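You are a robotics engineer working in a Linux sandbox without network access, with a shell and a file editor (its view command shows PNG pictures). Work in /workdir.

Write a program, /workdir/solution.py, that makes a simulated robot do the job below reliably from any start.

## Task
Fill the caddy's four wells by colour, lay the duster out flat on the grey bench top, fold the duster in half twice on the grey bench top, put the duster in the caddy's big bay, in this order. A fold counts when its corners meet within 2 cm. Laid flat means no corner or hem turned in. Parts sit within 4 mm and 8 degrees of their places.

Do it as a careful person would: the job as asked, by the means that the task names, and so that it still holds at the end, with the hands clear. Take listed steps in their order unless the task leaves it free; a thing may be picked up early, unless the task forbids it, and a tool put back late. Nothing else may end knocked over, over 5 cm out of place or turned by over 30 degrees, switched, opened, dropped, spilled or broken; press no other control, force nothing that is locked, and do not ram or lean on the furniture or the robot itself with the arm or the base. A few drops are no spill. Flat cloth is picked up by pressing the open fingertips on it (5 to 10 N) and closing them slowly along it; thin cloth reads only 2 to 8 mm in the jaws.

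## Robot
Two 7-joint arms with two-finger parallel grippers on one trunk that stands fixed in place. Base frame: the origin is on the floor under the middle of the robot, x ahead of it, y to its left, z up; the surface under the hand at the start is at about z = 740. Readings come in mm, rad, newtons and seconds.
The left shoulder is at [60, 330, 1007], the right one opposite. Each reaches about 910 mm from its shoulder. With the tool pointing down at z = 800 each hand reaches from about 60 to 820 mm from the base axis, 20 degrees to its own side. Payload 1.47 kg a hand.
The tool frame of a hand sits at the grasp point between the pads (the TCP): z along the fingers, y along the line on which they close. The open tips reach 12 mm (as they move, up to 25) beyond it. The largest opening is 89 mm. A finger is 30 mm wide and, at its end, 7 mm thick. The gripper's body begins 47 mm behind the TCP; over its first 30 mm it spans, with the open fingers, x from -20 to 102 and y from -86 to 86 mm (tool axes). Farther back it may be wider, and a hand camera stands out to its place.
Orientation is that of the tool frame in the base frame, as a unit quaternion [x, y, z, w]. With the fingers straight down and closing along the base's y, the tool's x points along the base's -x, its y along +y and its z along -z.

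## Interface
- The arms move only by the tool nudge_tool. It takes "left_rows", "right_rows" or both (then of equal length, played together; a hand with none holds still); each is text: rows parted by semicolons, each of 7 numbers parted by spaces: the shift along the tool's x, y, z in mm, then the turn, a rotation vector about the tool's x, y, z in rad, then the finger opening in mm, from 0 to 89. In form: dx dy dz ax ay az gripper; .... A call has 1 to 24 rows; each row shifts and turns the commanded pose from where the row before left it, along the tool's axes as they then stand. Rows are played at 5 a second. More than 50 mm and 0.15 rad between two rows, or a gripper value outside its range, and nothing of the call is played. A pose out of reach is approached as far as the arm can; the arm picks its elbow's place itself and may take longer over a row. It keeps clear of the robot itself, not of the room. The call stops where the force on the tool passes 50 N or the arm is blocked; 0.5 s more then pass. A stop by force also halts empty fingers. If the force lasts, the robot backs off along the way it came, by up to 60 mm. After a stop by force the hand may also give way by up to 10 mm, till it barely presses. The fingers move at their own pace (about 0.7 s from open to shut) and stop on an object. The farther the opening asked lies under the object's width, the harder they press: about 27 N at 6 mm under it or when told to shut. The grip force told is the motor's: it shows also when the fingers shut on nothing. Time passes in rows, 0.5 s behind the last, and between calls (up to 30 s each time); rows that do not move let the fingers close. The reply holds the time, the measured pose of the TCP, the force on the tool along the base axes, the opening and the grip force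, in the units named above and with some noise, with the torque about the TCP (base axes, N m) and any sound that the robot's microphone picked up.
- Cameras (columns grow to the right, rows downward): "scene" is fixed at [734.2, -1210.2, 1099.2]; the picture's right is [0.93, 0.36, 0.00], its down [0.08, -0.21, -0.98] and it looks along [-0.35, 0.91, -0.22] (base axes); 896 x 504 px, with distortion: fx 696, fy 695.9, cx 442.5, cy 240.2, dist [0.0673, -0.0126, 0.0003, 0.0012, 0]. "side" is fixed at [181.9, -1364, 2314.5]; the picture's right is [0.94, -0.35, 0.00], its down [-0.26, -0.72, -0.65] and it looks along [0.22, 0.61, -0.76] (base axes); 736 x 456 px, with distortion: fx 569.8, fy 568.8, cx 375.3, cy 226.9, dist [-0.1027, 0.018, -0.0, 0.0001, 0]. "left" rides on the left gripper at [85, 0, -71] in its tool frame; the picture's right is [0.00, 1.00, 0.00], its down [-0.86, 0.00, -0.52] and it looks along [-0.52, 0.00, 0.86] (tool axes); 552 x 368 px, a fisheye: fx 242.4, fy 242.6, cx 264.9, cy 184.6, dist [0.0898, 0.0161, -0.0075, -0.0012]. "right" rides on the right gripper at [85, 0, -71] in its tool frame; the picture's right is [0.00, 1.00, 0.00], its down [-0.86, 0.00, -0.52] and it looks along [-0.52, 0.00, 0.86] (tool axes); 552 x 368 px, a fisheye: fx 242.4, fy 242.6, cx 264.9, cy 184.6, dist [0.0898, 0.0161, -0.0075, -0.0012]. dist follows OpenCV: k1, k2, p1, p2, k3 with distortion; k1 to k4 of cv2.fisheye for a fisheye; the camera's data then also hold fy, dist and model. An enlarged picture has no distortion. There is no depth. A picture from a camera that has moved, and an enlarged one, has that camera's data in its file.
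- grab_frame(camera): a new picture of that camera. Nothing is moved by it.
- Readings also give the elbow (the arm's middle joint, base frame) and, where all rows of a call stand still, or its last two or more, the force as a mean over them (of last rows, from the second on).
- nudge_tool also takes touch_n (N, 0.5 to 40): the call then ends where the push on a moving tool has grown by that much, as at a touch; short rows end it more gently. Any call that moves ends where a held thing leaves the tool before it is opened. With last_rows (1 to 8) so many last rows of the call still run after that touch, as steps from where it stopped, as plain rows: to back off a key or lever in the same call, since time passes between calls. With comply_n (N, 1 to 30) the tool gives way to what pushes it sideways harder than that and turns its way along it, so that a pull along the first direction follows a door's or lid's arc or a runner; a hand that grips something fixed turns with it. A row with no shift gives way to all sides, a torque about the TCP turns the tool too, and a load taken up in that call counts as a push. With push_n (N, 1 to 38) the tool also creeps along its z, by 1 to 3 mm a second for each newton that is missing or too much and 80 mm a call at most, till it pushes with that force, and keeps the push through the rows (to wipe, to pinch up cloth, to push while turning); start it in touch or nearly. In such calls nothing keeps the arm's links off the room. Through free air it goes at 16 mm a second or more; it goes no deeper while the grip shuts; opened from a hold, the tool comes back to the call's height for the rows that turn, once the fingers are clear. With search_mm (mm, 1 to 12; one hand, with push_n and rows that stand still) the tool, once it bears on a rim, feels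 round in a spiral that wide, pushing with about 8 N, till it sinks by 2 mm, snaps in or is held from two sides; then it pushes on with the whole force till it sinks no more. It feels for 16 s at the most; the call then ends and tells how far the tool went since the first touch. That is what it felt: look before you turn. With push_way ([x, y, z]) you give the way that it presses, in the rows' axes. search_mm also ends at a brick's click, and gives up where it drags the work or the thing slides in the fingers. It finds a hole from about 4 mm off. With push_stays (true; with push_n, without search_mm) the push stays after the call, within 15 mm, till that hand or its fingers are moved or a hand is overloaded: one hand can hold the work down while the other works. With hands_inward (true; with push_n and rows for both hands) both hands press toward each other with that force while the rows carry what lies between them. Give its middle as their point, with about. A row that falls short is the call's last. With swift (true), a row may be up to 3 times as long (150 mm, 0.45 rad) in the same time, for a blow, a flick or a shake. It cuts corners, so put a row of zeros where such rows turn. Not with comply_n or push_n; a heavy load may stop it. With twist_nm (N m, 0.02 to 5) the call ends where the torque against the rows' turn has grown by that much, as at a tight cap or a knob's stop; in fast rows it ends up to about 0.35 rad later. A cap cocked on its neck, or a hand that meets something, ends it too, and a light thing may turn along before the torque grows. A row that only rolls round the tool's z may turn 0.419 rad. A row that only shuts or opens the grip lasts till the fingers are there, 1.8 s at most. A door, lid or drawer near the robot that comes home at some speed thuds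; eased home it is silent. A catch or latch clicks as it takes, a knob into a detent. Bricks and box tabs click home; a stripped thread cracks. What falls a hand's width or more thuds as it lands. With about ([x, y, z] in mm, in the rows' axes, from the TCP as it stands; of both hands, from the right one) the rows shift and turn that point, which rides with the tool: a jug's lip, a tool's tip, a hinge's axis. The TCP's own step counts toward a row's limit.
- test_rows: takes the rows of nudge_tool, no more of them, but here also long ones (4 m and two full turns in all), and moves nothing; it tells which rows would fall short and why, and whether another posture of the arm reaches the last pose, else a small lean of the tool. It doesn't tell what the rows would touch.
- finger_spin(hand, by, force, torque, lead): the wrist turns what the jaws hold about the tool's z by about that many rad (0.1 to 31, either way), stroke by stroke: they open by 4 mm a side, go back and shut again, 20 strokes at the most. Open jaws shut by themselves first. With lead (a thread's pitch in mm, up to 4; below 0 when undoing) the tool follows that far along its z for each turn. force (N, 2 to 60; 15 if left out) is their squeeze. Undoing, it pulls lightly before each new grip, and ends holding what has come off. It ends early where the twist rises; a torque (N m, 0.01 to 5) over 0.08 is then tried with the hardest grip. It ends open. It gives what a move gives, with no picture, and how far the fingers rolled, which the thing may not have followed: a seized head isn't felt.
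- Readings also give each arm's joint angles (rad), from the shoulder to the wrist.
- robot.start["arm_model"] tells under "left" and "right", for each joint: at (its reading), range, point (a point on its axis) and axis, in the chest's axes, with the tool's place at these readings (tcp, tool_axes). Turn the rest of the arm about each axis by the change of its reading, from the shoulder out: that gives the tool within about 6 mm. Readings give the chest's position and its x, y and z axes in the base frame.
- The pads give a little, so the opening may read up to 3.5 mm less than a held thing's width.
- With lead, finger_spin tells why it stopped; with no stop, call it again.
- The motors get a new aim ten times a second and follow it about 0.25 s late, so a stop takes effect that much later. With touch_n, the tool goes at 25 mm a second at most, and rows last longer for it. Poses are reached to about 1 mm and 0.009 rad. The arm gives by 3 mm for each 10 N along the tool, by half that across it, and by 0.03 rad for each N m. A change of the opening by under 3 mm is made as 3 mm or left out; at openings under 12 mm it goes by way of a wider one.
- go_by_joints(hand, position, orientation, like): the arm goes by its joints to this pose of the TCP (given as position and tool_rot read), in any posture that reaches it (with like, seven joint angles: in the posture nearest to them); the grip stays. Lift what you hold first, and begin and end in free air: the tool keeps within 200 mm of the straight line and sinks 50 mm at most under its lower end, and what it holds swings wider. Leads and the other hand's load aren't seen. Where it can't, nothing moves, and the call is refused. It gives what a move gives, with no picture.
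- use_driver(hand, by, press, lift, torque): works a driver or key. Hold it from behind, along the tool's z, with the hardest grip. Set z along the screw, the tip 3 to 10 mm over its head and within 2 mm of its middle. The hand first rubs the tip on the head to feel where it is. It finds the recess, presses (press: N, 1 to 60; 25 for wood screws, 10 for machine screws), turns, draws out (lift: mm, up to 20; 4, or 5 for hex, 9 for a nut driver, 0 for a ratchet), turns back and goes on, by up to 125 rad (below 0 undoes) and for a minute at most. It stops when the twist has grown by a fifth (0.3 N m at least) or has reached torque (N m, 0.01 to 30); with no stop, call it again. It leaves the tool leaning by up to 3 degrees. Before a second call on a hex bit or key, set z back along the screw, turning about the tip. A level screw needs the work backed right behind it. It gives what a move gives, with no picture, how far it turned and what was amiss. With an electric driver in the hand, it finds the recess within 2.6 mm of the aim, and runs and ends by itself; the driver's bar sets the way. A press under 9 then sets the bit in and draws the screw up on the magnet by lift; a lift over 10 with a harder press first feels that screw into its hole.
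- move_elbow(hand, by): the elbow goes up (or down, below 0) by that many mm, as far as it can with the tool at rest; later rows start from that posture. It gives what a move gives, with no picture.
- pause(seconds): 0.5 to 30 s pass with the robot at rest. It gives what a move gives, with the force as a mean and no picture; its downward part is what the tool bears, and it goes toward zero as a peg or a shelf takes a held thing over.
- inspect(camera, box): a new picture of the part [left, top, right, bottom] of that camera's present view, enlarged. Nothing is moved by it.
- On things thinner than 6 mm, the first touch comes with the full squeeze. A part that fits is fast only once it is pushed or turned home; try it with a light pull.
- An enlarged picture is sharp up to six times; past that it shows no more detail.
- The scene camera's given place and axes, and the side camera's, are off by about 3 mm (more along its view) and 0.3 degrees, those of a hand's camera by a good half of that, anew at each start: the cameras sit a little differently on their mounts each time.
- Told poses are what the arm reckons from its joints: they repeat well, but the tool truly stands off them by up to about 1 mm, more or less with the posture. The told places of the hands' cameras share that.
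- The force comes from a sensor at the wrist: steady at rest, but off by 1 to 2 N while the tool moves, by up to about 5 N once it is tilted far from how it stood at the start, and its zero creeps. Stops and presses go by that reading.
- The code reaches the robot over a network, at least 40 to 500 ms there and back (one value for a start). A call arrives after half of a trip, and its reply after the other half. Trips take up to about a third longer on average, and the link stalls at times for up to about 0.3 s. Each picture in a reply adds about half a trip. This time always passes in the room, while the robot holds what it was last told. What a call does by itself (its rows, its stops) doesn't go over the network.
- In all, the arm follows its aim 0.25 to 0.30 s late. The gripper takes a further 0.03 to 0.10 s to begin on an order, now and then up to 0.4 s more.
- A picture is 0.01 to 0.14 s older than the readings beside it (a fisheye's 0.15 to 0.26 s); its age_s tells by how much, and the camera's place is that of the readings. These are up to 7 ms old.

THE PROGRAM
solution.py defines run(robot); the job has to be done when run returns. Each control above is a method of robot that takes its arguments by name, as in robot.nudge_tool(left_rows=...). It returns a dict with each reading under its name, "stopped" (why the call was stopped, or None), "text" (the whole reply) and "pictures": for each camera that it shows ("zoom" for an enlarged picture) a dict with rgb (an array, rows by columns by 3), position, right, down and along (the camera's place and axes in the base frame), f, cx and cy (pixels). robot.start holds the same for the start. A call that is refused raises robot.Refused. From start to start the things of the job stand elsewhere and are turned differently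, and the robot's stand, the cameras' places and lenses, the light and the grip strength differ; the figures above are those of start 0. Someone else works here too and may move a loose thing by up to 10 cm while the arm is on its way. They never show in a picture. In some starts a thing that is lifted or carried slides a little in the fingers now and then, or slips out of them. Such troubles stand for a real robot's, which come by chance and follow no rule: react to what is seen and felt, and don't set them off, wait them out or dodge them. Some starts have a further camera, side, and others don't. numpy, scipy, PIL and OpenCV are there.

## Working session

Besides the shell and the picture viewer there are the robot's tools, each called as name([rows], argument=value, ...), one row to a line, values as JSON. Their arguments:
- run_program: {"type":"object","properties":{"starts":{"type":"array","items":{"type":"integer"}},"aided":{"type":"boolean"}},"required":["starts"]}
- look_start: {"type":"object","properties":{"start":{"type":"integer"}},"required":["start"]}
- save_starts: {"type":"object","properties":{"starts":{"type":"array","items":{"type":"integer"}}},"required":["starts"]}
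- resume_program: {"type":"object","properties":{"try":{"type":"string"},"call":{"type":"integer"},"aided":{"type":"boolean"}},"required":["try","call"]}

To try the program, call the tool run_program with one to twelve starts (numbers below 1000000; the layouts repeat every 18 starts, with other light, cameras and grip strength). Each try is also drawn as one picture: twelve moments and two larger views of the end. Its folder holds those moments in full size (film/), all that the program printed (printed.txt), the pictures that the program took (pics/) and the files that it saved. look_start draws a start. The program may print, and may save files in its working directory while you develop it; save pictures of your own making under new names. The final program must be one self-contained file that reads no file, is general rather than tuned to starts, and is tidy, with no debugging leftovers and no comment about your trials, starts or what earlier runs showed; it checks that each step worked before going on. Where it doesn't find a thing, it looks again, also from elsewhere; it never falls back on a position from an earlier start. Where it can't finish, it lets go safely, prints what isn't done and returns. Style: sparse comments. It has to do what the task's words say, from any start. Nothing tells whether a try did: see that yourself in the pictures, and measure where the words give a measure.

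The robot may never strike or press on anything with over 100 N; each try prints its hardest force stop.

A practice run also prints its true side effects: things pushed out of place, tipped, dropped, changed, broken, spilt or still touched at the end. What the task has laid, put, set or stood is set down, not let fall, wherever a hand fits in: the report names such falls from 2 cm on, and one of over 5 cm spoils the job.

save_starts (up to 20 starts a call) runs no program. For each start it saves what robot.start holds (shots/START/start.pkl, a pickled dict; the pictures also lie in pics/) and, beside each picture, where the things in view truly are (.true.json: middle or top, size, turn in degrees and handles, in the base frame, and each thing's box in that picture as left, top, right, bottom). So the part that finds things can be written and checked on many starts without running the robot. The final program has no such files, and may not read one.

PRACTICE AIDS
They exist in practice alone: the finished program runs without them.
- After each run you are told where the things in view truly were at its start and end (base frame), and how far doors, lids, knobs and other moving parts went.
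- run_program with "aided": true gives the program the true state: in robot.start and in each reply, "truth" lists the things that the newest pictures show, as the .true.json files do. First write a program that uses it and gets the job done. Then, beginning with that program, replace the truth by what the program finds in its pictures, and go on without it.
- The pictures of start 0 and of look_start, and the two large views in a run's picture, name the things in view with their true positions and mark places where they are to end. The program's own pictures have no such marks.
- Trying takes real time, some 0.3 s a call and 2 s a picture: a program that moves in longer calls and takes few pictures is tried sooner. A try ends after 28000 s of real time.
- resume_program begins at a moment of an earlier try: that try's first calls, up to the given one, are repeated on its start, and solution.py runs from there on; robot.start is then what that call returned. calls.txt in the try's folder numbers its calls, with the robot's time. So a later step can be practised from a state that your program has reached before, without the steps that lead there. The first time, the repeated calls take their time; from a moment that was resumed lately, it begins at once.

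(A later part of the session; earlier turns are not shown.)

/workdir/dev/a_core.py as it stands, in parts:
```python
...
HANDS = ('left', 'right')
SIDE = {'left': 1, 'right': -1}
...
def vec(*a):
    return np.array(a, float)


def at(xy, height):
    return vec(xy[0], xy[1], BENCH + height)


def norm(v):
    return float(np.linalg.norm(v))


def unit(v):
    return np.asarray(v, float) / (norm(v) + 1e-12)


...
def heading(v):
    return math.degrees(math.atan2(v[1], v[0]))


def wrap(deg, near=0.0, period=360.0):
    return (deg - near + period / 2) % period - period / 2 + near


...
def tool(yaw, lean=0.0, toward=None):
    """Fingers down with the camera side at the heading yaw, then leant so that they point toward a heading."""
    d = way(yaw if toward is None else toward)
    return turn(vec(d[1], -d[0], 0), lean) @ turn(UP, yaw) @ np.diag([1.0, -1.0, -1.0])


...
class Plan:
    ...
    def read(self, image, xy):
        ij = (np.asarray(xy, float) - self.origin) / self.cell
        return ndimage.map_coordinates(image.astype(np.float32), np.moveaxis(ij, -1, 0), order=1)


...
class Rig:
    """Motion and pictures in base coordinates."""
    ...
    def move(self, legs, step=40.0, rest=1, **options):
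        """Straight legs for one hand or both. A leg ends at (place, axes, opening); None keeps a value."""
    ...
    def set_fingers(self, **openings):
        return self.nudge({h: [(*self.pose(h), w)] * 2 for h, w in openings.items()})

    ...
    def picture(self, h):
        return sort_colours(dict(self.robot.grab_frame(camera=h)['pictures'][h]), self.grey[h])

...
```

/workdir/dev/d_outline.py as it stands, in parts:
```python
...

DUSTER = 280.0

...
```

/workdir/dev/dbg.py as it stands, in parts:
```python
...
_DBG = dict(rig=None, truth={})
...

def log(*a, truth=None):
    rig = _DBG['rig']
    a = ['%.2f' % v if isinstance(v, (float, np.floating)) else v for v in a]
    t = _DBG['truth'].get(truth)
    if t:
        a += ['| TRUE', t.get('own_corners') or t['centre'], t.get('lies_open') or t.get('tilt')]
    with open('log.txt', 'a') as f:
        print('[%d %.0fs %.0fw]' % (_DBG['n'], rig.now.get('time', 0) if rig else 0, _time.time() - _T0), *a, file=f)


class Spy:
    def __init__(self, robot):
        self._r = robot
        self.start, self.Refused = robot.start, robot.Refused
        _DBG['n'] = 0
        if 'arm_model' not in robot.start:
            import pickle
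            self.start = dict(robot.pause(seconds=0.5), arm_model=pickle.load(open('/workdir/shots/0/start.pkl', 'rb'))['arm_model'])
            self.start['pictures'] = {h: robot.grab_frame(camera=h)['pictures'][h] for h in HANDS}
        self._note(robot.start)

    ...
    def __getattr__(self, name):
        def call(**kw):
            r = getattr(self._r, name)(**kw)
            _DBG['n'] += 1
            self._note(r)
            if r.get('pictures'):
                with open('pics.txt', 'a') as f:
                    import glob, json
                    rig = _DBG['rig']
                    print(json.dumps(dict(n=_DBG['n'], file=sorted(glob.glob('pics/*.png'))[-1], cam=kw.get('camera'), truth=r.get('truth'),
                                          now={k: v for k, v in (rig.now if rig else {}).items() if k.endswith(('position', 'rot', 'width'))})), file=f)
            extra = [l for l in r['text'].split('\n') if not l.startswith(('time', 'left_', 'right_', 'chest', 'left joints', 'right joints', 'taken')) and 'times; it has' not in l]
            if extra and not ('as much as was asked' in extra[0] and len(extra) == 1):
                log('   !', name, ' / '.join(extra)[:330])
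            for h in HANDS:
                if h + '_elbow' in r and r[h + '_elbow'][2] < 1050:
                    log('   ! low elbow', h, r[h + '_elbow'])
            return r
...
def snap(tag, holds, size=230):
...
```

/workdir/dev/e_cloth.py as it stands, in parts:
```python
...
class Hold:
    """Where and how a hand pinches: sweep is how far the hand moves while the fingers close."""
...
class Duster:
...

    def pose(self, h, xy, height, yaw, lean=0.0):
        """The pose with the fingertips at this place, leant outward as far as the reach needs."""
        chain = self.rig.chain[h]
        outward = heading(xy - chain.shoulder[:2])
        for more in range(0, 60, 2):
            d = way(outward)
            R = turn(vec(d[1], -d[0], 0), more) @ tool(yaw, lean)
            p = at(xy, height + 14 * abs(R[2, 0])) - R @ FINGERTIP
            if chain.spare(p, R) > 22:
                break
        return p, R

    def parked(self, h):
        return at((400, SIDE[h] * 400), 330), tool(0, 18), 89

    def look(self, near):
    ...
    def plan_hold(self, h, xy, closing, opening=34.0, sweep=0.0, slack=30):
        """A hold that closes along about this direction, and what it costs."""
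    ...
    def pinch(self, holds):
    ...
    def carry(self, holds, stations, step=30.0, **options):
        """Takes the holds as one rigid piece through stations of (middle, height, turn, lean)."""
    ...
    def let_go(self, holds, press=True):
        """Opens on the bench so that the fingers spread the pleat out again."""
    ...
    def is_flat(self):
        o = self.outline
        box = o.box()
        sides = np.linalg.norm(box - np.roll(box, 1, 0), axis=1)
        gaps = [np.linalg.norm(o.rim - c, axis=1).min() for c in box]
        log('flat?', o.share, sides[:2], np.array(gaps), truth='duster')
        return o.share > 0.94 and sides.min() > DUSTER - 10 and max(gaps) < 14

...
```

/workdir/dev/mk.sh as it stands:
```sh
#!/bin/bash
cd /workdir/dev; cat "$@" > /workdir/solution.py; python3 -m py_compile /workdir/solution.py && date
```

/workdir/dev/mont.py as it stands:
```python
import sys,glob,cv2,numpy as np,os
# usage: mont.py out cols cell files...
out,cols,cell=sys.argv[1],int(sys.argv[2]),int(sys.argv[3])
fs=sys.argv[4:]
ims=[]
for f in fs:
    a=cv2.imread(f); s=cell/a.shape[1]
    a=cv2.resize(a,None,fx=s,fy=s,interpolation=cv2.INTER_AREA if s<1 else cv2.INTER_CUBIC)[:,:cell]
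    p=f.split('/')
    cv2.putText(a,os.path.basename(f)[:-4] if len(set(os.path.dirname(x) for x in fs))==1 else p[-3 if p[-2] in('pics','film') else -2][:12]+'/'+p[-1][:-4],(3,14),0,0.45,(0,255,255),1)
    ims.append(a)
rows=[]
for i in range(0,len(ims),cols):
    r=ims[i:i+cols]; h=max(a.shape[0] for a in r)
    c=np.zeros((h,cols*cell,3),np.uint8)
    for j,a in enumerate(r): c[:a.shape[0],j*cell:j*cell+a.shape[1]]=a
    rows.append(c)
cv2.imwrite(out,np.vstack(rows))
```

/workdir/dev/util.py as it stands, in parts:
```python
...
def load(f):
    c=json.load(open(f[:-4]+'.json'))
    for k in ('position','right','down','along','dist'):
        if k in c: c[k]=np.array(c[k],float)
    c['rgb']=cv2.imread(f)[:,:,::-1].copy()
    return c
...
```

View /workdir/v/a.png

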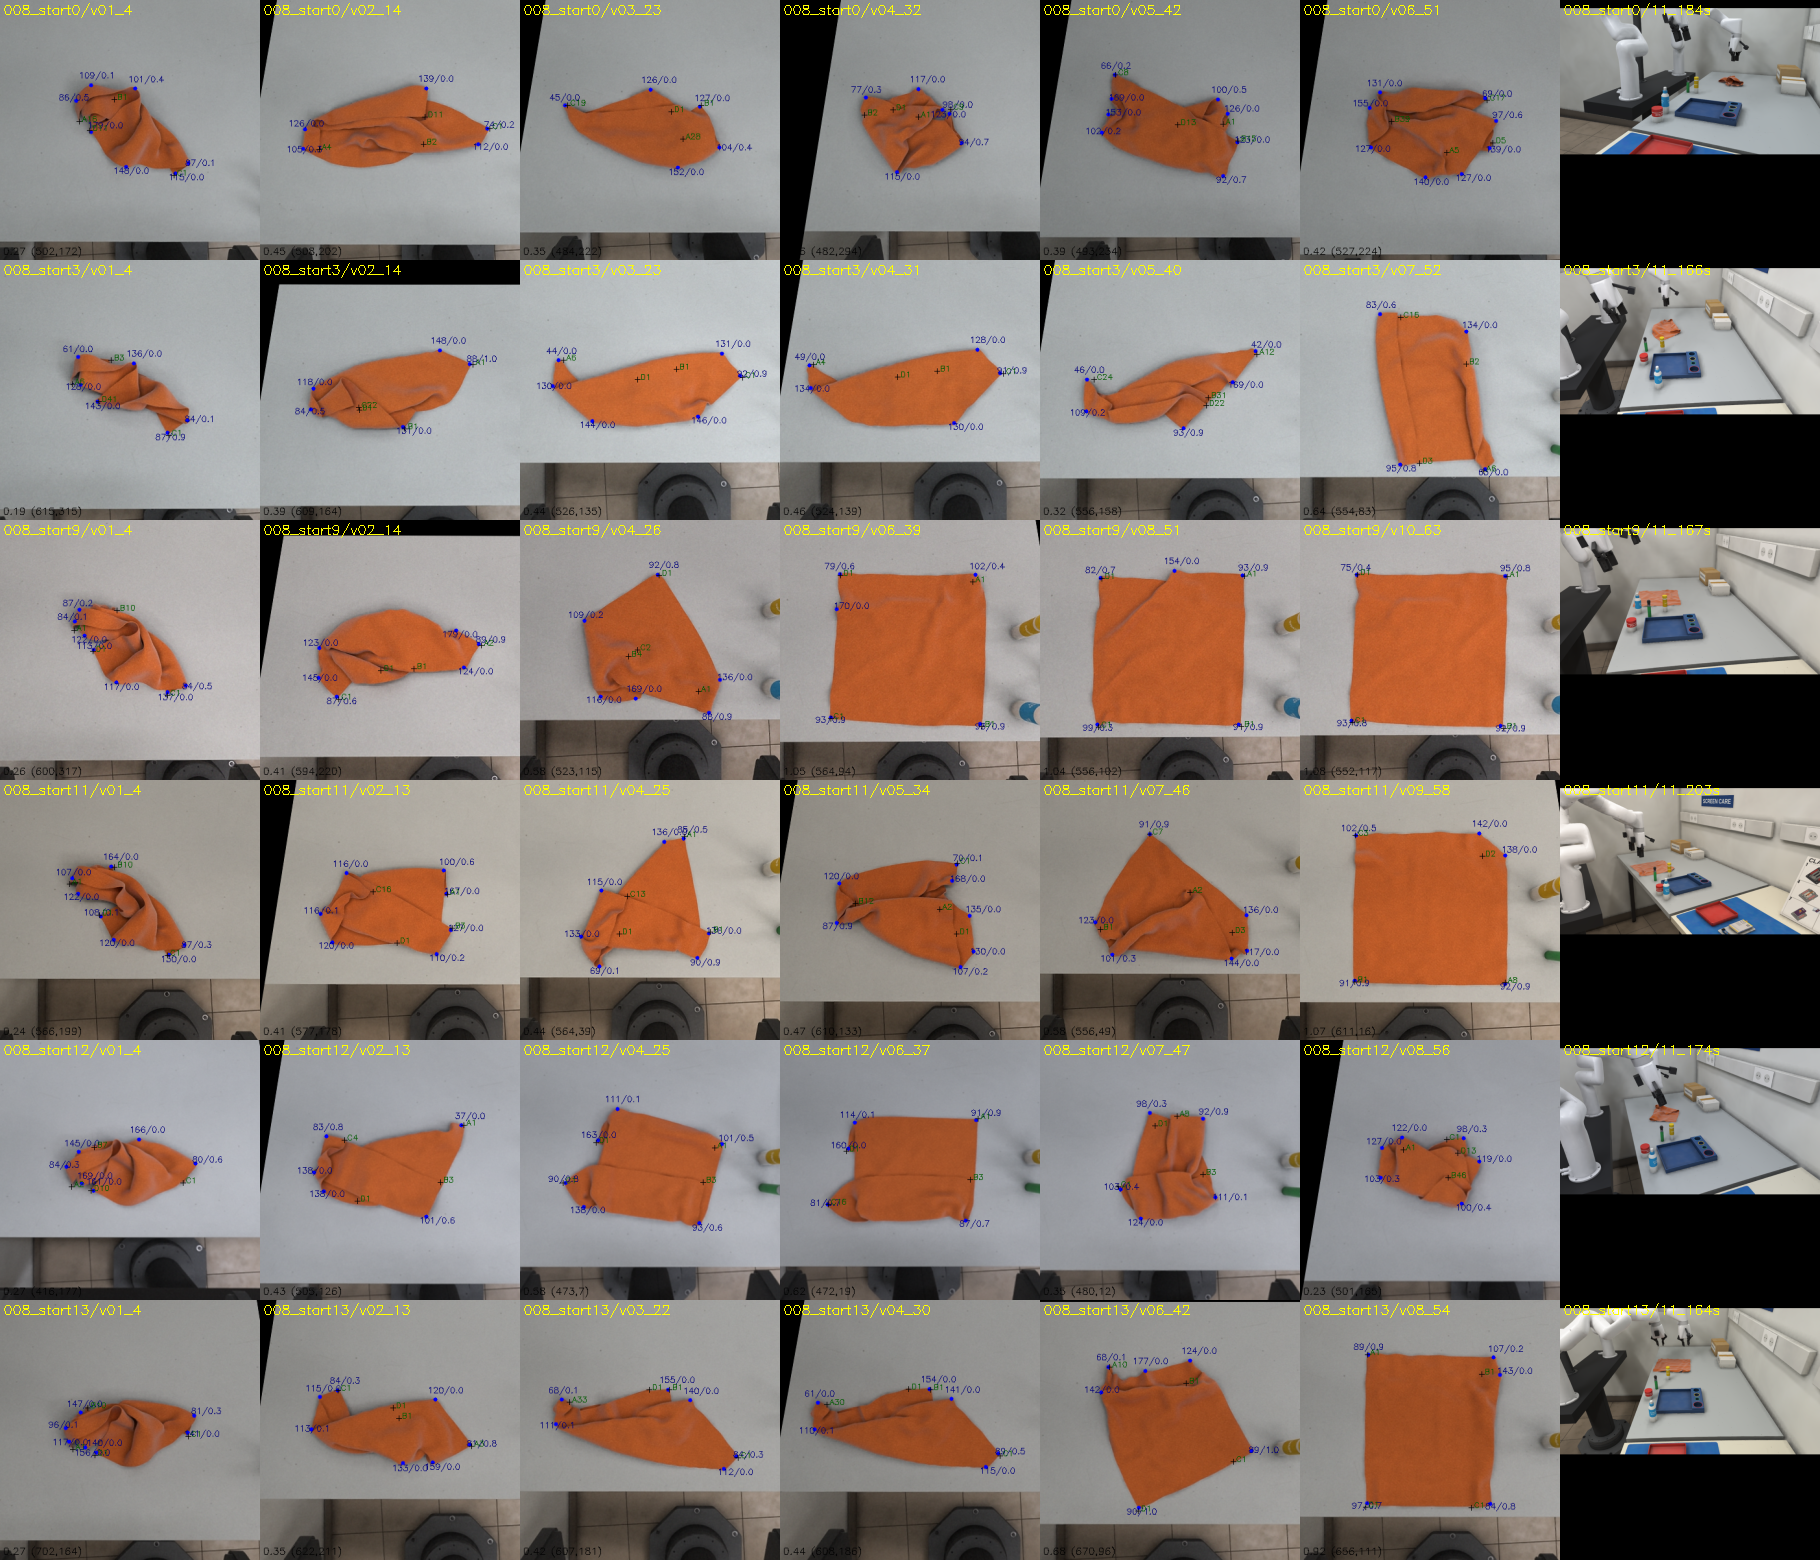

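```bash
cd /workdir; python3 dev/mont.py v/a.png 6 290 $(for s in 9 11 12 13 3; do ls runs/008_start$s/v*hang.png; done); for s in 0 3 11 12 13; do echo == $s; grep -E "options|!|pinched" runs/008_start$s/log.txt | sed 's/array//g; s/np.float64//g; s/0000000[0-9]*//g' | cut -c1-170; done
```

```text
== 0
[4 10s 13w] options [('0.71', 'hang_and_lay'), ('0.62', 'hang_and_lay'), ('0.54', 'hang_and_lay'), ('0.29', 'hang_and_lay')]
[7 19s 39w] pinched [(9.2, ([-0.9,  0.2,  6.4]), (5.1))]
[14 38s 110w] options [('0.70', 'hang_and_lay'), ('0.49', 'hang_and_lay'), ('0.36', 'hang_and_lay'), ('0.33', 'hang_and_lay')]
[17 52s 146w] pinched [(3.0, ([-0.8, -0.1,  6.7]), (0.2))]
[23 69s 211w] options [('0.71', 'hang_and_lay'), ('0.54', 'hang_and_lay'), ('0.21', 'hang_and_lay'), ('0.18', 'hang_and_lay')]
[26 80s 245w] pinched [(3.7, ([-0.3,  0.1,  6.2]), (3.2))]
[32 97s 327w] options [('0.84', 'hang_and_lay'), ('0.57', 'hang_and_lay'), ('0.39', 'hang_and_lay'), ('0.19', 'hang_and_lay')]
[35 112s 374w] pinched [(3.3, ([-0.3, -0.8,  6.9]), (2.3999999999999773))]
[42 130s 438w] options [('0.91', 'hang_and_lay'), ('0.71', 'hang_and_lay'), ('0.61', 'hang_and_lay'), ('0.59', 'hang_and_lay')]
[45 144s 481w] pinched [(3.0, ([-0.2, -0.6,  6.8]), (0.8999999999999773))]
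[51 160s 529w] options [('0.81', 'hang_and_lay'), ('0.46', 'hang_and_lay'), ('0.25', 'hang_and_lay'), ('0.24', 'hang_and_lay')]
[54 170s 552w] pinched [(3.7, ([-0.2, -0.1,  6.5]), (1.7999999999999545))]
== 3
[4 8s 10w] options [('0.96', 'hang_and_lay'), ('0.54', 'hang_and_lay'), ('0.45', 'hang_and_lay'), ('0.19', 'hang_and_lay')]
[7 18s 43w] pinched [(2.4, ([-0.6, -0.7,  6.6]), (1.7999999999999545))]
[14 35s 112w] options [('1.12', 'hang_and_lay'), ('0.79', 'hang_and_lay'), ('0.31', 'hang_and_lay'), ('0.25', 'hang_and_lay')]
[17 47s 140w] pinched [(2.0, ([-0.8, -0.2,  6.6]), (-0.1))]
[23 64s 203w] options [('1.46', 'spread'), ('1.10', 'hang_and_lay'), ('0.57', 'hang_and_lay'), ('0.37', 'hang_and_lay')]
[27 75s 238w] pinched [(2.8, ([-0.1,  1.2,  6.8]), (1.5)), (0.0, ([-0.5, -1.2,  6.8]), (1.2999999999999545))]
[31 82s 260w] options [('1.10', 'hang_and_lay'), ('0.60', 'hang_and_lay'), ('0.38', 'hang_and_lay'), ('0.31', 'hang_and_lay')]
[34 92s 280w] pinched [(2.0, ([-0.3, -0.1,  6.4]), (0.2999999999999545))]
[40 108s 331w] options [('1.88', 'spread'), ('1.75', 'spread'), ('0.88', 'hang_and_lay'), ('0.56', 'hang_and_lay')]
[44 119s 364w] pinched [(4.0, ([-1.5,  0.8,  6.7]), (3.1)), (2.4, ([ 0.8, -1. ,  6.7]), (0.39999999999997726))]
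[52 138s 429w] options [('1.00', 'hang_and_lay'), ('0.89', 'hang_and_lay'), ('0.58', 'hang_and_lay'), ('0.26', 'hang_and_lay')]
[55 152s 464w] pinched [(3.2, ([-0.6, -0.8,  6.9]), (1.2))]
== 11
[4 10s 12w] options [('0.64', 'hang_and_lay'), ('0.27', 'hang_and_lay'), ('0.23', 'hang_and_lay'), ('0.21', 'hang_and_lay')]
[7 26s 53w] pinched [(4.1, ([-0.3,  0.3,  6.9]), (1.0))]
[13 44s 131w] options [('1.53', 'spread'), ('0.80', 'hang_and_lay'), ('0.35', 'hang_and_lay'), ('0.30', 'hang_and_lay')]
[17 56s 171w] pinched [(2.7, ([-0.4,  1.9,  7.3]), (1.0)), (3.1, ([-0.6, -1.5,  6.7]), (1.7999999999999545))]
[25 76s 254w] options [('0.99', 'hang_and_lay'), ('0.82', 'hang_and_lay'), ('0.53', 'hang_and_lay'), ('0.28', 'hang_and_lay')]
[28 92s 305w] pinched [(3.1, ([0.1, 0.3, 6.9]), (1.5))]
[34 108s 363w] options [('2.01', 'spread'), ('1.00', 'hang_and_lay'), ('0.53', 'hang_and_lay'), ('0.42', 'hang_and_lay')]
[38 121s 402w] pinched [(4.1, ([-0.1,  2. ,  7.3]), (1.8999999999999773)), (4.1, ([-0.5, -1.4,  7.2]), (1.3999999999999773))]
[46 142s 484w] options [('2.10', 'spread'), ('1.79', 'spread'), ('1.64', 'spread'), ('1.06', 'hang_and_lay')]
[50 154s 508w] pinched [(2.0, ([-1.1, -1.2,  6.4]), (0.6)), (2.0, ([0.5, 1.3, 6.8]), (0.5))]
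[58 175s 569w] options [('3.80', 'spread'), ('3.05', 'spread'), ('2.01', 'spread'), ('1.76', 'spread')]
[62 187s 590w] pinched [(2.0, ([-0.1,  1.8,  6.4]), (0.2999999999999545)), (2.0, ([-0.1, -1.8,  6.7]), (0.2))]
== 12
[4 9s 11w] options [('0.84', 'hang_and_lay'), ('0.62', 'hang_and_lay'), ('0.21', 'hang_and_lay'), ('0.19', 'hang_and_lay')]
[7 24s 62w] pinched [(3.7, ([-0.9, -0.4,  6.8]), (1.0))]
[13 41s 133w] options [('1.78', 'spread'), ('1.60', 'spread'), ('0.94', 'hang_and_lay'), ('0.76', 'hang_and_lay')]
[17 52s 170w] pinched [(2.5, ([-0.3,  1.7,  7.7]), (0.7999999999999545)), (2.5, ([-0.9, -1. ,  6.8]), (0.7))]
[25 70s 244w] options [('1.88', 'spread'), ('1.78', 'spread'), ('1.02', 'hang_and_lay'), ('0.85', 'hang_and_lay')]
[29 81s 278w] pinched [(7.1, ([0.4, 1.3, 7. ]), (2.0)), (5.6, ([-0.8, -1.5,  7.5]), (0.8999999999999773))]
[37 99s 348w] options [('2.23', 'spread'), ('2.04', 'spread'), ('1.09', 'hang_and_lay'), ('0.96', 'hang_and_lay')]
[41 107s 381w]    ! nudge_tool the left wrist leant on something, up to 14 N
[41 110s 381w] pinched [(4.7, ([0.8, 1. , 9.4]), (1.3999999999999773)), (4.0, ([0.1, 1.2, 5.3]), (0.1))]
[42 110s 397w]    ! nudge_tool the right wrist leant on something, up to 35 N / stops so far: 1 / stopped in row 13 (right hand): the arm was blocked; the commanded pose 
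[43 113s 404w]    ! nudge_tool stops so far: 1
[44 115s 407w]    ! nudge_tool stops so far: 1
[45 118s 414w]    ! nudge_tool stops so far: 1
[46 124s 415w]    ! nudge_tool stops so far: 1
[47 125s 416w] options [('0.97', 'hang_and_lay'), ('0.63', 'hang_and_lay'), ('0.62', 'hang_and_lay'), ('0.28', 'hang_and_lay')]
[48 125s 419w]    ! nudge_tool stops so far: 1
[49 128s 425w]    ! nudge_tool stops so far: 1 / stopped in row 8 (left hand): the force on the tool changed by as much as was asked; the commanded pose now lies on the r
[50 130s 438w]    ! nudge_tool stops so far: 1
[50 134s 438w] pinched [(2.8, ([0.7, 0.2, 6.4]), (0.7999999999999545))]
[51 134s 457w]    ! nudge_tool stops so far: 1
[52 139s 477w]    ! nudge_tool stops so far: 1
[53 144s 487w]    ! nudge_tool stops so far: 1
[54 147s 490w]    ! nudge_tool stops so far: 1
[55 148s 493w]    ! nudge_tool stops so far: 1
[56 150s 494w] options [('0.65', 'hang_and_lay'), ('0.59', 'hang_and_lay'), ('0.55', 'hang_and_lay'), ('0.20', 'hang_and_lay')]
[57 150s 498w]    ! nudge_tool stops so far: 1
[58 153s 503w]    ! nudge_tool stops so far: 1 / stopped in row 5 (left hand): the force on the tool changed by as much as was asked; the commanded pose now lies on the r
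[59 155s 520w]    ! nudge_tool stops so far: 1
[59 159s 520w] pinched [(7.8, ([-0.8,  0.5,  5.7]), (4.6))]
[60 159s 542w]    ! nudge_tool stops so far: 1
[61 165s 545w]    ! nudge_tool stops so far: 1
[62 165s 566w]    ! nudge_tool stops so far: 1
[63 170s 577w]    ! nudge_tool stops so far: 1
[64 173s 581w]    ! nudge_tool stops so far: 1
== 13
[4 9s 11w] options [('0.61', 'hang_and_lay'), ('0.50', 'hang_and_lay'), ('0.24', 'hang_and_lay'), ('0.22', 'hang_and_lay')]
[7 24s 55w] pinched [(2.7, ([-1.2, -0.2,  6.7]), (0.8363192880315182))]
[13 40s 118w] options [('1.00', 'hang_and_lay'), ('0.62', 'hang_and_lay'), ('0.37', 'hang_and_lay'), ('0.31', 'hang_and_lay')]
[16 51s 143w] pinched [(2.3, ([-0.5,  0.1,  6.5]), (0.39999999999997726))]
[22 68s 208w] options [('1.06', 'spread'), ('0.75', 'hang_and_lay'), ('0.60', 'hang_and_lay'), ('0.43', 'hang_and_lay')]
[26 79s 239w] pinched [(0.0, ([ -5.2, -18.4,   5.4]), (8.353505098232063)), (3.9, ([ 3.6, 17.4,  6.3]), (1.2))]
[30 87s 258w] options [('1.01', 'spread'), ('0.86', 'hang_and_lay'), ('0.58', 'hang_and_lay'), ('0.45', 'hang_and_lay')]
[34 96s 293w]    ! low elbow right [298.1, -154.2, 1037.1]
[34 99s 293w] pinched [(3.1, ([ 0.1, -1.5,  7.2]), (2.053505098232108)), (4.3, ([-0.6,  1.3,  7.4]), (1.7))]
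[42 119s 373w] options [('2.98', 'spread'), ('1.11', 'hang_and_lay'), ('1.10', 'hang_and_lay'), ('0.60', 'hang_and_lay')]
[46 130s 400w] pinched [(2.7, ([-1. ,  0.6,  7.2]), (0.5)), (5.9, ([-0.1, -1.6,  7.8]), (2.0))]
[54 148s 491w] options [('3.14', 'spread'), ('2.50', 'spread'), ('1.98', 'spread'), ('1.82', 'spread')]
[58 160s 512w] pinched [(0.4, ([0.1, 0.4, 6.3]), (0.235936539446584)), (2.7, ([-1.3, -0.2,  7.7]), (0.8988134127015428))]
```

View /workdir/v/a.png

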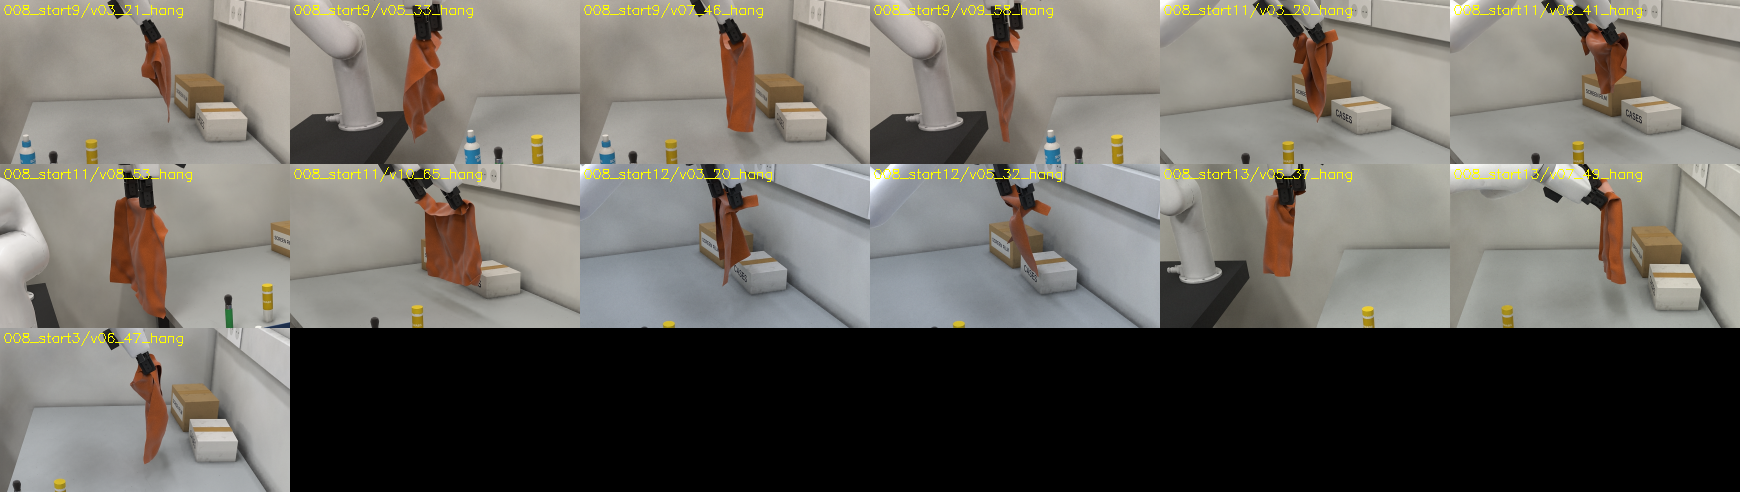

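```bash
cd /workdir/dev; sed -i 's/^DUSTER = 280.0/DUSTER = 300.0/' d_outline.py
python3 - <<'EOF'
s=open('/workdir/dev/e_cloth.py').read()
s=s.replace("def pose(self, h, xy, height, yaw, lean=0.0):","def pose(self, h, xy, height, yaw, lean=0.0, toward=None):")
s=s.replace("@ tool(yaw, lean)\n            p = at(xy, height + 14 * abs(R[2, 0]))","@ tool(yaw, lean, toward)\n            p = at(xy, height + 14 * abs(R[2, 0]) + 8 * abs(R[2, 1]))")
open('/workdir/dev/e_cloth.py','w').write(s)
s=open('/workdir/dev/dbg.py').read()
s=s.replace("    a = ['%.2f' % v if isinstance(v, (float, np.floating)) else v for v in a]\n","    a = [fmt(v) for v in a]\n")
s=s.replace("def log(*a","""def fmt(v):
    if isinstance(v, (float, np.floating)):
        return '%.2f' % v if abs(v) < 10 else '%.1f' % v
    if isinstance(v, (list, tuple)):
        return '(' + ' '.join(fmt(x) for x in v) + ')'
    return str(v)


def log(*a""")
s=s.replace("'times; it has' not in l]","'times; it has' not in l and 'stops so far' not in l]")
s=s.replace("a += ['| TRUE', t.get('own_corners') or t['centre'],","a += ['| TRUE', ' '.join('%d,%d,%d' % tuple(c) for c in t.get('own_corners') or [t['centre']]),")
open('/workdir/dev/dbg.py','w').write(s)
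EOF
cat > m3.py <<'EOF'


def axes_of(box, d):
    u = max((box[1] - box[0], box[2] - box[1], box[0] - box[1], box[1] - box[2]), key=lambda e: unit(e) @ d)
    return unit(u), norm(u)


def run(robot):
    rig = _DBG['rig'] = Rig(Spy(robot))
    d = Duster(rig, None)
    d.lane = vec(555, 114)
    o = d.look(d.lane)
    box = o.box()
    c = box.mean(0)
    u, lu = axes_of(box, vec(1, 0))
    v, lv = axes_of(box, vec(0, 1))
    holds = [Hold(h, c + SIDE[h] * v * (lv / 2 - 20), heading(SIDE[h] * v), 0, 36, vec(0, 0)) for h in HANDS]
    d.pinch(holds)
    snap('p1', holds, 170)
    d.carry(holds, [(c, 160, 0), (c + 90 * u, 160, 0)], step=20, rest=3)
    snap('hang1', holds, 170)
    d.carry(holds, [(c + 50 * u, 115, 0), (c - 60 * u, 25, 0, 35, heading(u)), (c - 100 * u, 4, 0, 35, heading(u))], step=15)
    snap('laid1', holds, 170)
    rig.set_fingers(left=16, right=16)
    rig.move({k.hand: [(rig.pose(k.hand)[0] - 30 * rig.pose(k.hand)[1][:, 2],), d.pose(k.hand, k.xy, 140, k.yaw)] for k in holds})
    o = d.look(c - 25 * u)
    d.is_flat()
    box = o.box()
    c = box.mean(0)
    v, lv = axes_of(box, vec(0, 1))
    holds = [Hold('left', c, heading(v) - 90, 0, 44, vec(0, 0))]
    d.pinch(holds)
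    snap('p2', holds, 170)
    d.carry(holds, [(c, 170, 0), (c - 90 * v, 170, 0)], step=20, rest=3)
    snap('hang2', holds, 170)
    rig.picture('left')
    d.carry(holds, [(c - 50 * v, 115, 0), (c + 60 * v, 25, 0, 35, heading(-v)), (c + 100 * v, 5, 0, 35, heading(-v))], step=15)
    snap('laid2', holds, 170)
    rig.set_fingers(left=20)
    rig.move({k.hand: [(rig.pose(k.hand)[0] - 30 * rig.pose(k.hand)[1][:, 2],), d.pose(k.hand, k.xy, 140, k.yaw)] for k in holds})
    o = d.look(c + 25 * v)
    d.is_flat()
EOF
./mk.sh a_core.py dbg.py b_see.py d_outline.py e_cloth.py m3.py; tail -3 ../runs/008_start9/calls.txt | cut -c1-150
```

```text
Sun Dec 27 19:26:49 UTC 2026
61 163.1 s nudge_tool
62 166.4 s nudge_tool
63 166.4 s inspect
```

resume_program(try="008_start9", call=63, aided=true)

```text
start 9: the program crashed; ended at 167 s after 0 calls; force stops 0; side effects: none; picture: runs/009_start9/film.png
truly, at the start (base frame, mm): screen spray middle [447.0, -119.0, 800.0], turned 83.0 degrees; swab tube middle [594.0, -116.0, 789.0], turned 49.0 degrees; dust brush middle [509.0, -175.0, 790.0], turned -83.0 degrees; polish jar middle [435.0, -305.0, 768.0], turned 42.0 degrees; duster middle [614.0, 326.0, 761.0], its own corners [[638.0, 425.0, 741.0], [677.0, 342.0, 750.0], [513.0, 245.0, 741.0], [598.0, 388.0, 741.0]], 24% lying open; grey bench top top [735.0, 20.0, 740.0], turned -90.0 degrees; caddy's big bay top [588.0, -325.0, 744.0], turned -90.0 degrees; cleaning caddy middle [620.0, -325.0, 755.0], turned -90.0 degrees
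truly, at the end (base frame, mm): screen spray middle [447.0, -119.0, 800.0], turned 83.0 degrees; swab tube middle [594.0, -116.0, 789.0], turned 49.0 degrees; dust brush middle [509.0, -175.0, 790.0], turned -83.0 degrees; polish jar middle [435.0, -305.0, 768.0], turned 42.0 degrees; duster middle [551.0, 116.0, 742.0], its own corners [[693.0, -32.0, 741.0], [401.0, -25.0, 741.0], [412.0, 267.0, 741.0], [697.0, 257.0, 741.0]], 97% lying open; grey bench top top [735.0, 20.0, 740.0], turned -90.0 degrees; caddy's big bay top [588.0, -325.0, 744.0], turned -90.0 degrees; cleaning caddy middle [620.0, -325.0, 755.0], turned -90.0 degrees
Traceback (most recent call last):
  File "solution.py", line 850, in run
    rig = _DBG['rig'] = Rig(Spy(robot))
                        ~~~^^^^^^^^^^^^
  File "solution.py", line 210, in __init__
    pic = dict(start['pictures'][h])
               ~~~~~~~~~~~~~~~~~^^^
KeyError: 'left'
```

```bash
cd /workdir/dev; python3 - <<'EOF'
s=open('/workdir/dev/dbg.py').read()
s=s.replace("""        if 'arm_model' not in robot.start:
            import pickle
            self.start = dict(robot.pause(seconds=0.5), arm_model=pickle.load(open('/workdir/shots/0/start.pkl', 'rb'))['arm_model'])
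""","""        if robot.start.get('time', 1) != 0:
            import pickle
            self.start = dict(robot.pause(seconds=0.5))
            self.start['arm_model'] = robot.start.get('arm_model') or pickle.load(open('/workdir/shots/0/start.pkl', 'rb'))['arm_model']
""")
open('/workdir/dev/dbg.py','w').write(s)
EOF
./mk.sh a_core.py dbg.py b_see.py d_outline.py e_cloth.py m3.py
```

```text
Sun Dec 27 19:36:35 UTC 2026
```

resume_program(try="008_start9", call=63, aided=true)

```text
start 9: the program ran to its end; ended at 228 s after 32 calls; force stops 0; side effects: none; picture: runs/010_start9/film.png
truly, at the start (base frame, mm): screen spray middle [447.0, -119.0, 800.0], turned 83.0 degrees; swab tube middle [594.0, -116.0, 789.0], turned 49.0 degrees; dust brush middle [509.0, -175.0, 790.0], turned -83.0 degrees; polish jar middle [435.0, -305.0, 768.0], turned 42.0 degrees; duster middle [614.0, 326.0, 761.0], its own corners [[638.0, 425.0, 741.0], [677.0, 342.0, 750.0], [513.0, 245.0, 741.0], [598.0, 388.0, 741.0]], 24% lying open; grey bench top top [735.0, 20.0, 740.0], turned -90.0 degrees; caddy's big bay top [588.0, -325.0, 744.0], turned -90.0 degrees; cleaning caddy middle [620.0, -325.0, 755.0], turned -90.0 degrees
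truly, at the end (base frame, mm): screen spray middle [447.0, -119.0, 800.0], turned 83.0 degrees; swab tube middle [594.0, -116.0, 789.0], turned 49.0 degrees; dust brush middle [509.0, -175.0, 790.0], turned -83.0 degrees; polish jar middle [435.0, -305.0, 768.0], turned 42.0 degrees; duster middle [517.0, 159.0, 745.0], its own corners [[589.0, 86.0, 744.0], [577.0, 83.0, 743.0], [577.0, 84.0, 742.0], [577.0, 89.0, 741.0]], 27% lying open; grey bench top top [735.0, 20.0, 740.0], turned -90.0 degrees; caddy's big bay top [588.0, -325.0, 744.0], turned -90.0 degrees; cleaning caddy middle [620.0, -325.0, 755.0], turned -90.0 degrees
```

```bash
cd /workdir; r=$(ls -d runs/* | tail -1); cut -c1-200 $r/log.txt; python3 dev/mont.py v/a.png 5 340 $r/v*.png $(ls $r/pics/*left.png | tail -1)
```

```text
[5 178s 24w] touch left [559.  248.6] 88.1 0 0.70 [-0.1  0.3  0.7]
[5 178s 24w] touch right [550.6  -8. ] -91.9 0 0.10 [-0.2 -0.1  0.7]
[6 186s 50w] pinched ((2.80 [-1.3  0.3  6.9] 0.20) (2.80 [-0.6 -0.5  6.9] -0.20))
[8 186s 55w] p1 | TRUE 680,-36,741 418,-25,741 429,267,741 688,259,741 0.89
[9 190s 70w] carried None (2.80 2.80) ([-0.2  0.1  0. ] [ 0.1 -0.5  0.2])
[10 190s 71w] hang1 | TRUE 641,-33,764 641,-31,762 656,259,764 657,256,766 0.09
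[11 196s 97w] carried None (2.80 2.80) ([-1.3  0.7  0.4] [-0.5  0.5 -0.9])
[12 196s 100w] laid1 | TRUE 581,-34,742 582,-31,741 588,263,745 590,260,745 0.49
[16 204s 115w] flat? 0.49 [298.6 149.8] [2.7 4.7 5.6 3.6] | TRUE 581,-34,742 582,-31,741 589,263,745 591,260,744 0.5
[18 209s 122w] touch left [518.1 119.9] -1.87 0 0.10 [-0.1  0.2  1.1]
[19 213s 136w] pinched ((3.90 [-0.7 -0.   6.9] 0.60))
[20 213s 137w] p2 | TRUE 584,-18,742 584,-16,741 590,249,745 592,246,745 0.46
[21 217s 168w] carried None (3.90) ([-0.1  0.1 -0.1])
[22 217s 170w] hang2 | TRUE 588,23,776 575,26,767 575,44,769 573,46,769 0.07
[24 222s 215w] carried None (3.90) ([ 0.1  0.4 -0.6])
[25 222s 218w] laid2 | TRUE 589,86,744 577,83,743 577,84,742 577,89,741 0.26
[29 228s 235w] flat? 0.26 [152.4 159.9] [12.5  8.2  5.2  8.9] | TRUE 589,86,744 577,83,743 577,84,742 577,89,741 0.27
```

View /workdir/v/a.png

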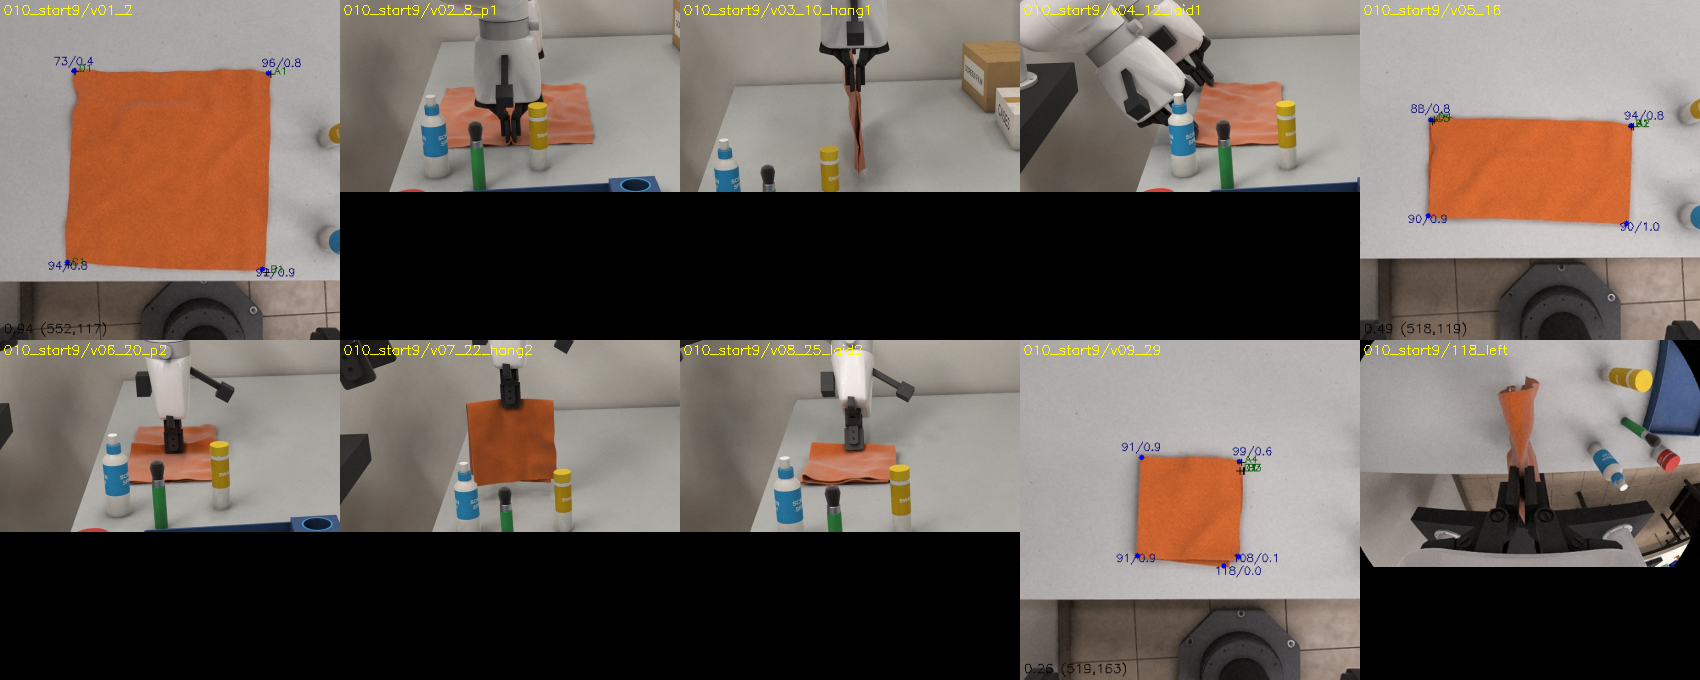

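```bash
cd /workdir; grep -E "touch" runs/008_start12/log.txt | sed -n 4,7p | cut -c1-150;  grep -E "touch" runs/008_start13/log.txt | sed -n 3,6p | cut -c1-150; grep -E "touch" runs/008_start11/log.txt | sed -n 2,3p | cut -c1-150; tail -2 runs/010_start9/calls.txt; cat > dev/m3.py <<'EOF'


def axes_of(box, d):
    u = max((box[1] - box[0], box[2] - box[1], box[0] - box[1], box[1] - box[2]), key=lambda e: unit(e) @ d)
    return unit(u), norm(u)


def run(robot):
    rig = _DBG['rig'] = Rig(Spy(robot))
    d = Duster(rig, None)
    d.lane = vec(555, 114)
    o = d.look(vec(519, 163))
    box = o.box()
    c = box.mean(0)
    v, lv = axes_of(box, vec(0, 1))
    rig.move({'left': d.parked('left')})
    holds = [Hold('right', c + v * (lv / 2 - 30), heading(v) - 90, 0, 44, vec(0, 0))]
    holds = [d.plan_hold('right', c + v * (lv / 2 - 30), v, 44, slack=0)[1]]
    k = holds[0]
    d.pinch(holds)
    snap('p3', holds, 170)
    bay = vec(588, -325)
    d.carry(holds, [(k.xy - 30 * v, 80, 0), (k.xy - 50 * v, 270, 0)], step=20, rest=3)
    snap('hang3', holds, 200)
    spin = wrap(0 - heading(-v))
    d.carry(holds, [(bay + (60, 0), 270, spin, 0), (bay + (70, 0), 135, 0, 0)], step=25, rest=3)
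    snap('hang3', holds, 170)
    d.carry(holds, [(bay + (50, 0), 95, 0, 0), (bay + (-15, 0), 28, 0, 0), (bay + (-45, 0), 12, 0, 0)], step=12)
    snap('laid3', holds, 170)
    d.let_go(holds)
    o = d.look(bay)
    d.is_flat()
    snap('end', holds, 170)
EOF
cd dev; ./mk.sh a_core.py dbg.py b_see.py d_outline.py e_cloth.py m3.py
```

```text
[28 78s 264w] touch left [413.5 111. ] -8.14 0 2.10 [ 0.5 -0.4  1.1]
[28 78s 264w] touch right [387.8 -68.1] -8.14 0 0.70 [-0.3 -0.2  1.5]
[40 107s 366w] touch left [398.6 -76.3] -95.87 0 1.50 [0.1 0.1 0.6]
[40 107s 366w] touch right [548.  -91.7] 84.13 0 0.10 [0.5 0.4 1. ]
[25 76s 226w] touch right [667.5 166.7] 5.31 24 18.75 [-0.3  0.2  0.1]
[25 76s 226w] touch left [658.1 267.6] 5.31 0 2.50 [-0.3 -0.1  1.4]
[33 96s 278w] touch right [669.8 167.8] 7.10 24 2.35 [0.1 0.3 0.7]
[33 96s 278w] touch left [648.5 338.9] 7.10 0 2.40 [ 0.  -0.1  1.9]
[16 53s 154w] touch left [526.6 265.4] -6.39 0 1.80 [ 0.2 -0.1  0.4]
[16 53s 154w] touch right [509.1 108.3] -6.39 0 9.60 [-0.3  0.2 -0.3]
94 227.7 s nudge_tool
95 227.8 s inspect
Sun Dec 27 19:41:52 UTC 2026
```

resume_program(try="010_start9", call=95, aided=true)

```text
start 9: the program ran to its end; ended at 272 s after 23 calls; force stops 0; side effects: none; picture: runs/011_start9/film.png
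truly, at the start (base frame, mm): screen spray middle [447.0, -119.0, 800.0], turned 83.0 degrees; swab tube middle [594.0, -116.0, 789.0], turned 49.0 degrees; dust brush middle [509.0, -175.0, 790.0], turned -83.0 degrees; polish jar middle [435.0, -305.0, 768.0], turned 42.0 degrees; duster middle [614.0, 326.0, 761.0], its own corners [[638.0, 425.0, 741.0], [677.0, 342.0, 750.0], [513.0, 245.0, 741.0], [598.0, 388.0, 741.0]], 24% lying open; grey bench top top [735.0, 20.0, 740.0], turned -90.0 degrees; caddy's big bay top [588.0, -325.0, 744.0], turned -90.0 degrees; cleaning caddy middle [620.0, -325.0, 755.0], turned -90.0 degrees
truly, at the end (base frame, mm): screen spray middle [447.0, -119.0, 800.0], turned 83.0 degrees; swab tube middle [594.0, -116.0, 789.0], turned 49.0 degrees; dust brush middle [509.0, -175.0, 790.0], turned -83.0 degrees; polish jar middle [435.0, -305.0, 768.0], turned 42.0 degrees; duster middle [567.0, -303.0, 759.0], its own corners [[635.0, -345.0, 746.0], [643.0, -285.0, 746.0], [616.0, -231.0, 764.0], [640.0, -252.0, 751.0]], 21% lying open; grey bench top top [735.0, 20.0, 740.0], turned -90.0 degrees; caddy's big bay top [588.0, -325.0, 744.0], turned -90.0 degrees; cleaning caddy middle [620.0, -325.0, 755.0], turned -90.0 degrees
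```

```bash
cd /workdir; r=$(ls -d runs/* | tail -1); cut -c1-200 $r/log.txt; python3 dev/mont.py v/a.png 4 400 $r/v*.png
```

```text
[5 240s 230w] touch right [521.4 208.9] -2.82 3 0.70 [ 0.1 -0.3  1.1]
[6 248s 276w] pinched ((6.70 [ 0.  -1.1  6.8] 1.70))
[8 248s 280w] p3 | TRUE 578,100,746 563,89,745 568,89,743 570,94,743 0.23
[9 252s 304w] carried None (4.80) ([-0.2 -0.2 -0.3])
[10 252s 306w] hang3 | TRUE 590,145,908 561,164,881 568,177,877 562,168,857 0.1
[12 261s 350w] carried None (3.90) ([ 0.  -0.5 -0.2])
[13 261s 352w] hang3 | TRUE 724,-333,771 675,-299,745 680,-279,746 672,-292,750 0.12
[14 265s 374w] carried None (3.90) ([ 1.2 -0.7  3.6])
[15 265s 376w] laid3 | TRUE 631,-346,745 641,-303,747 614,-252,770 639,-272,755 0.18
[16 268s 391w] let go ((44.5 [ 0.2 -0.9  2.4] 777.4))
[19 272s 401w] flat? 0.20 [165.1 150.1] [33.4 34.4 24.1  5.4] | TRUE 635,-345,746 643,-285,746 616,-231,764 640,-252,751 0.21
[20 272s 402w] end | TRUE 635,-345,746 643,-285,746 616,-231,764 640,-252,751 0.21
```

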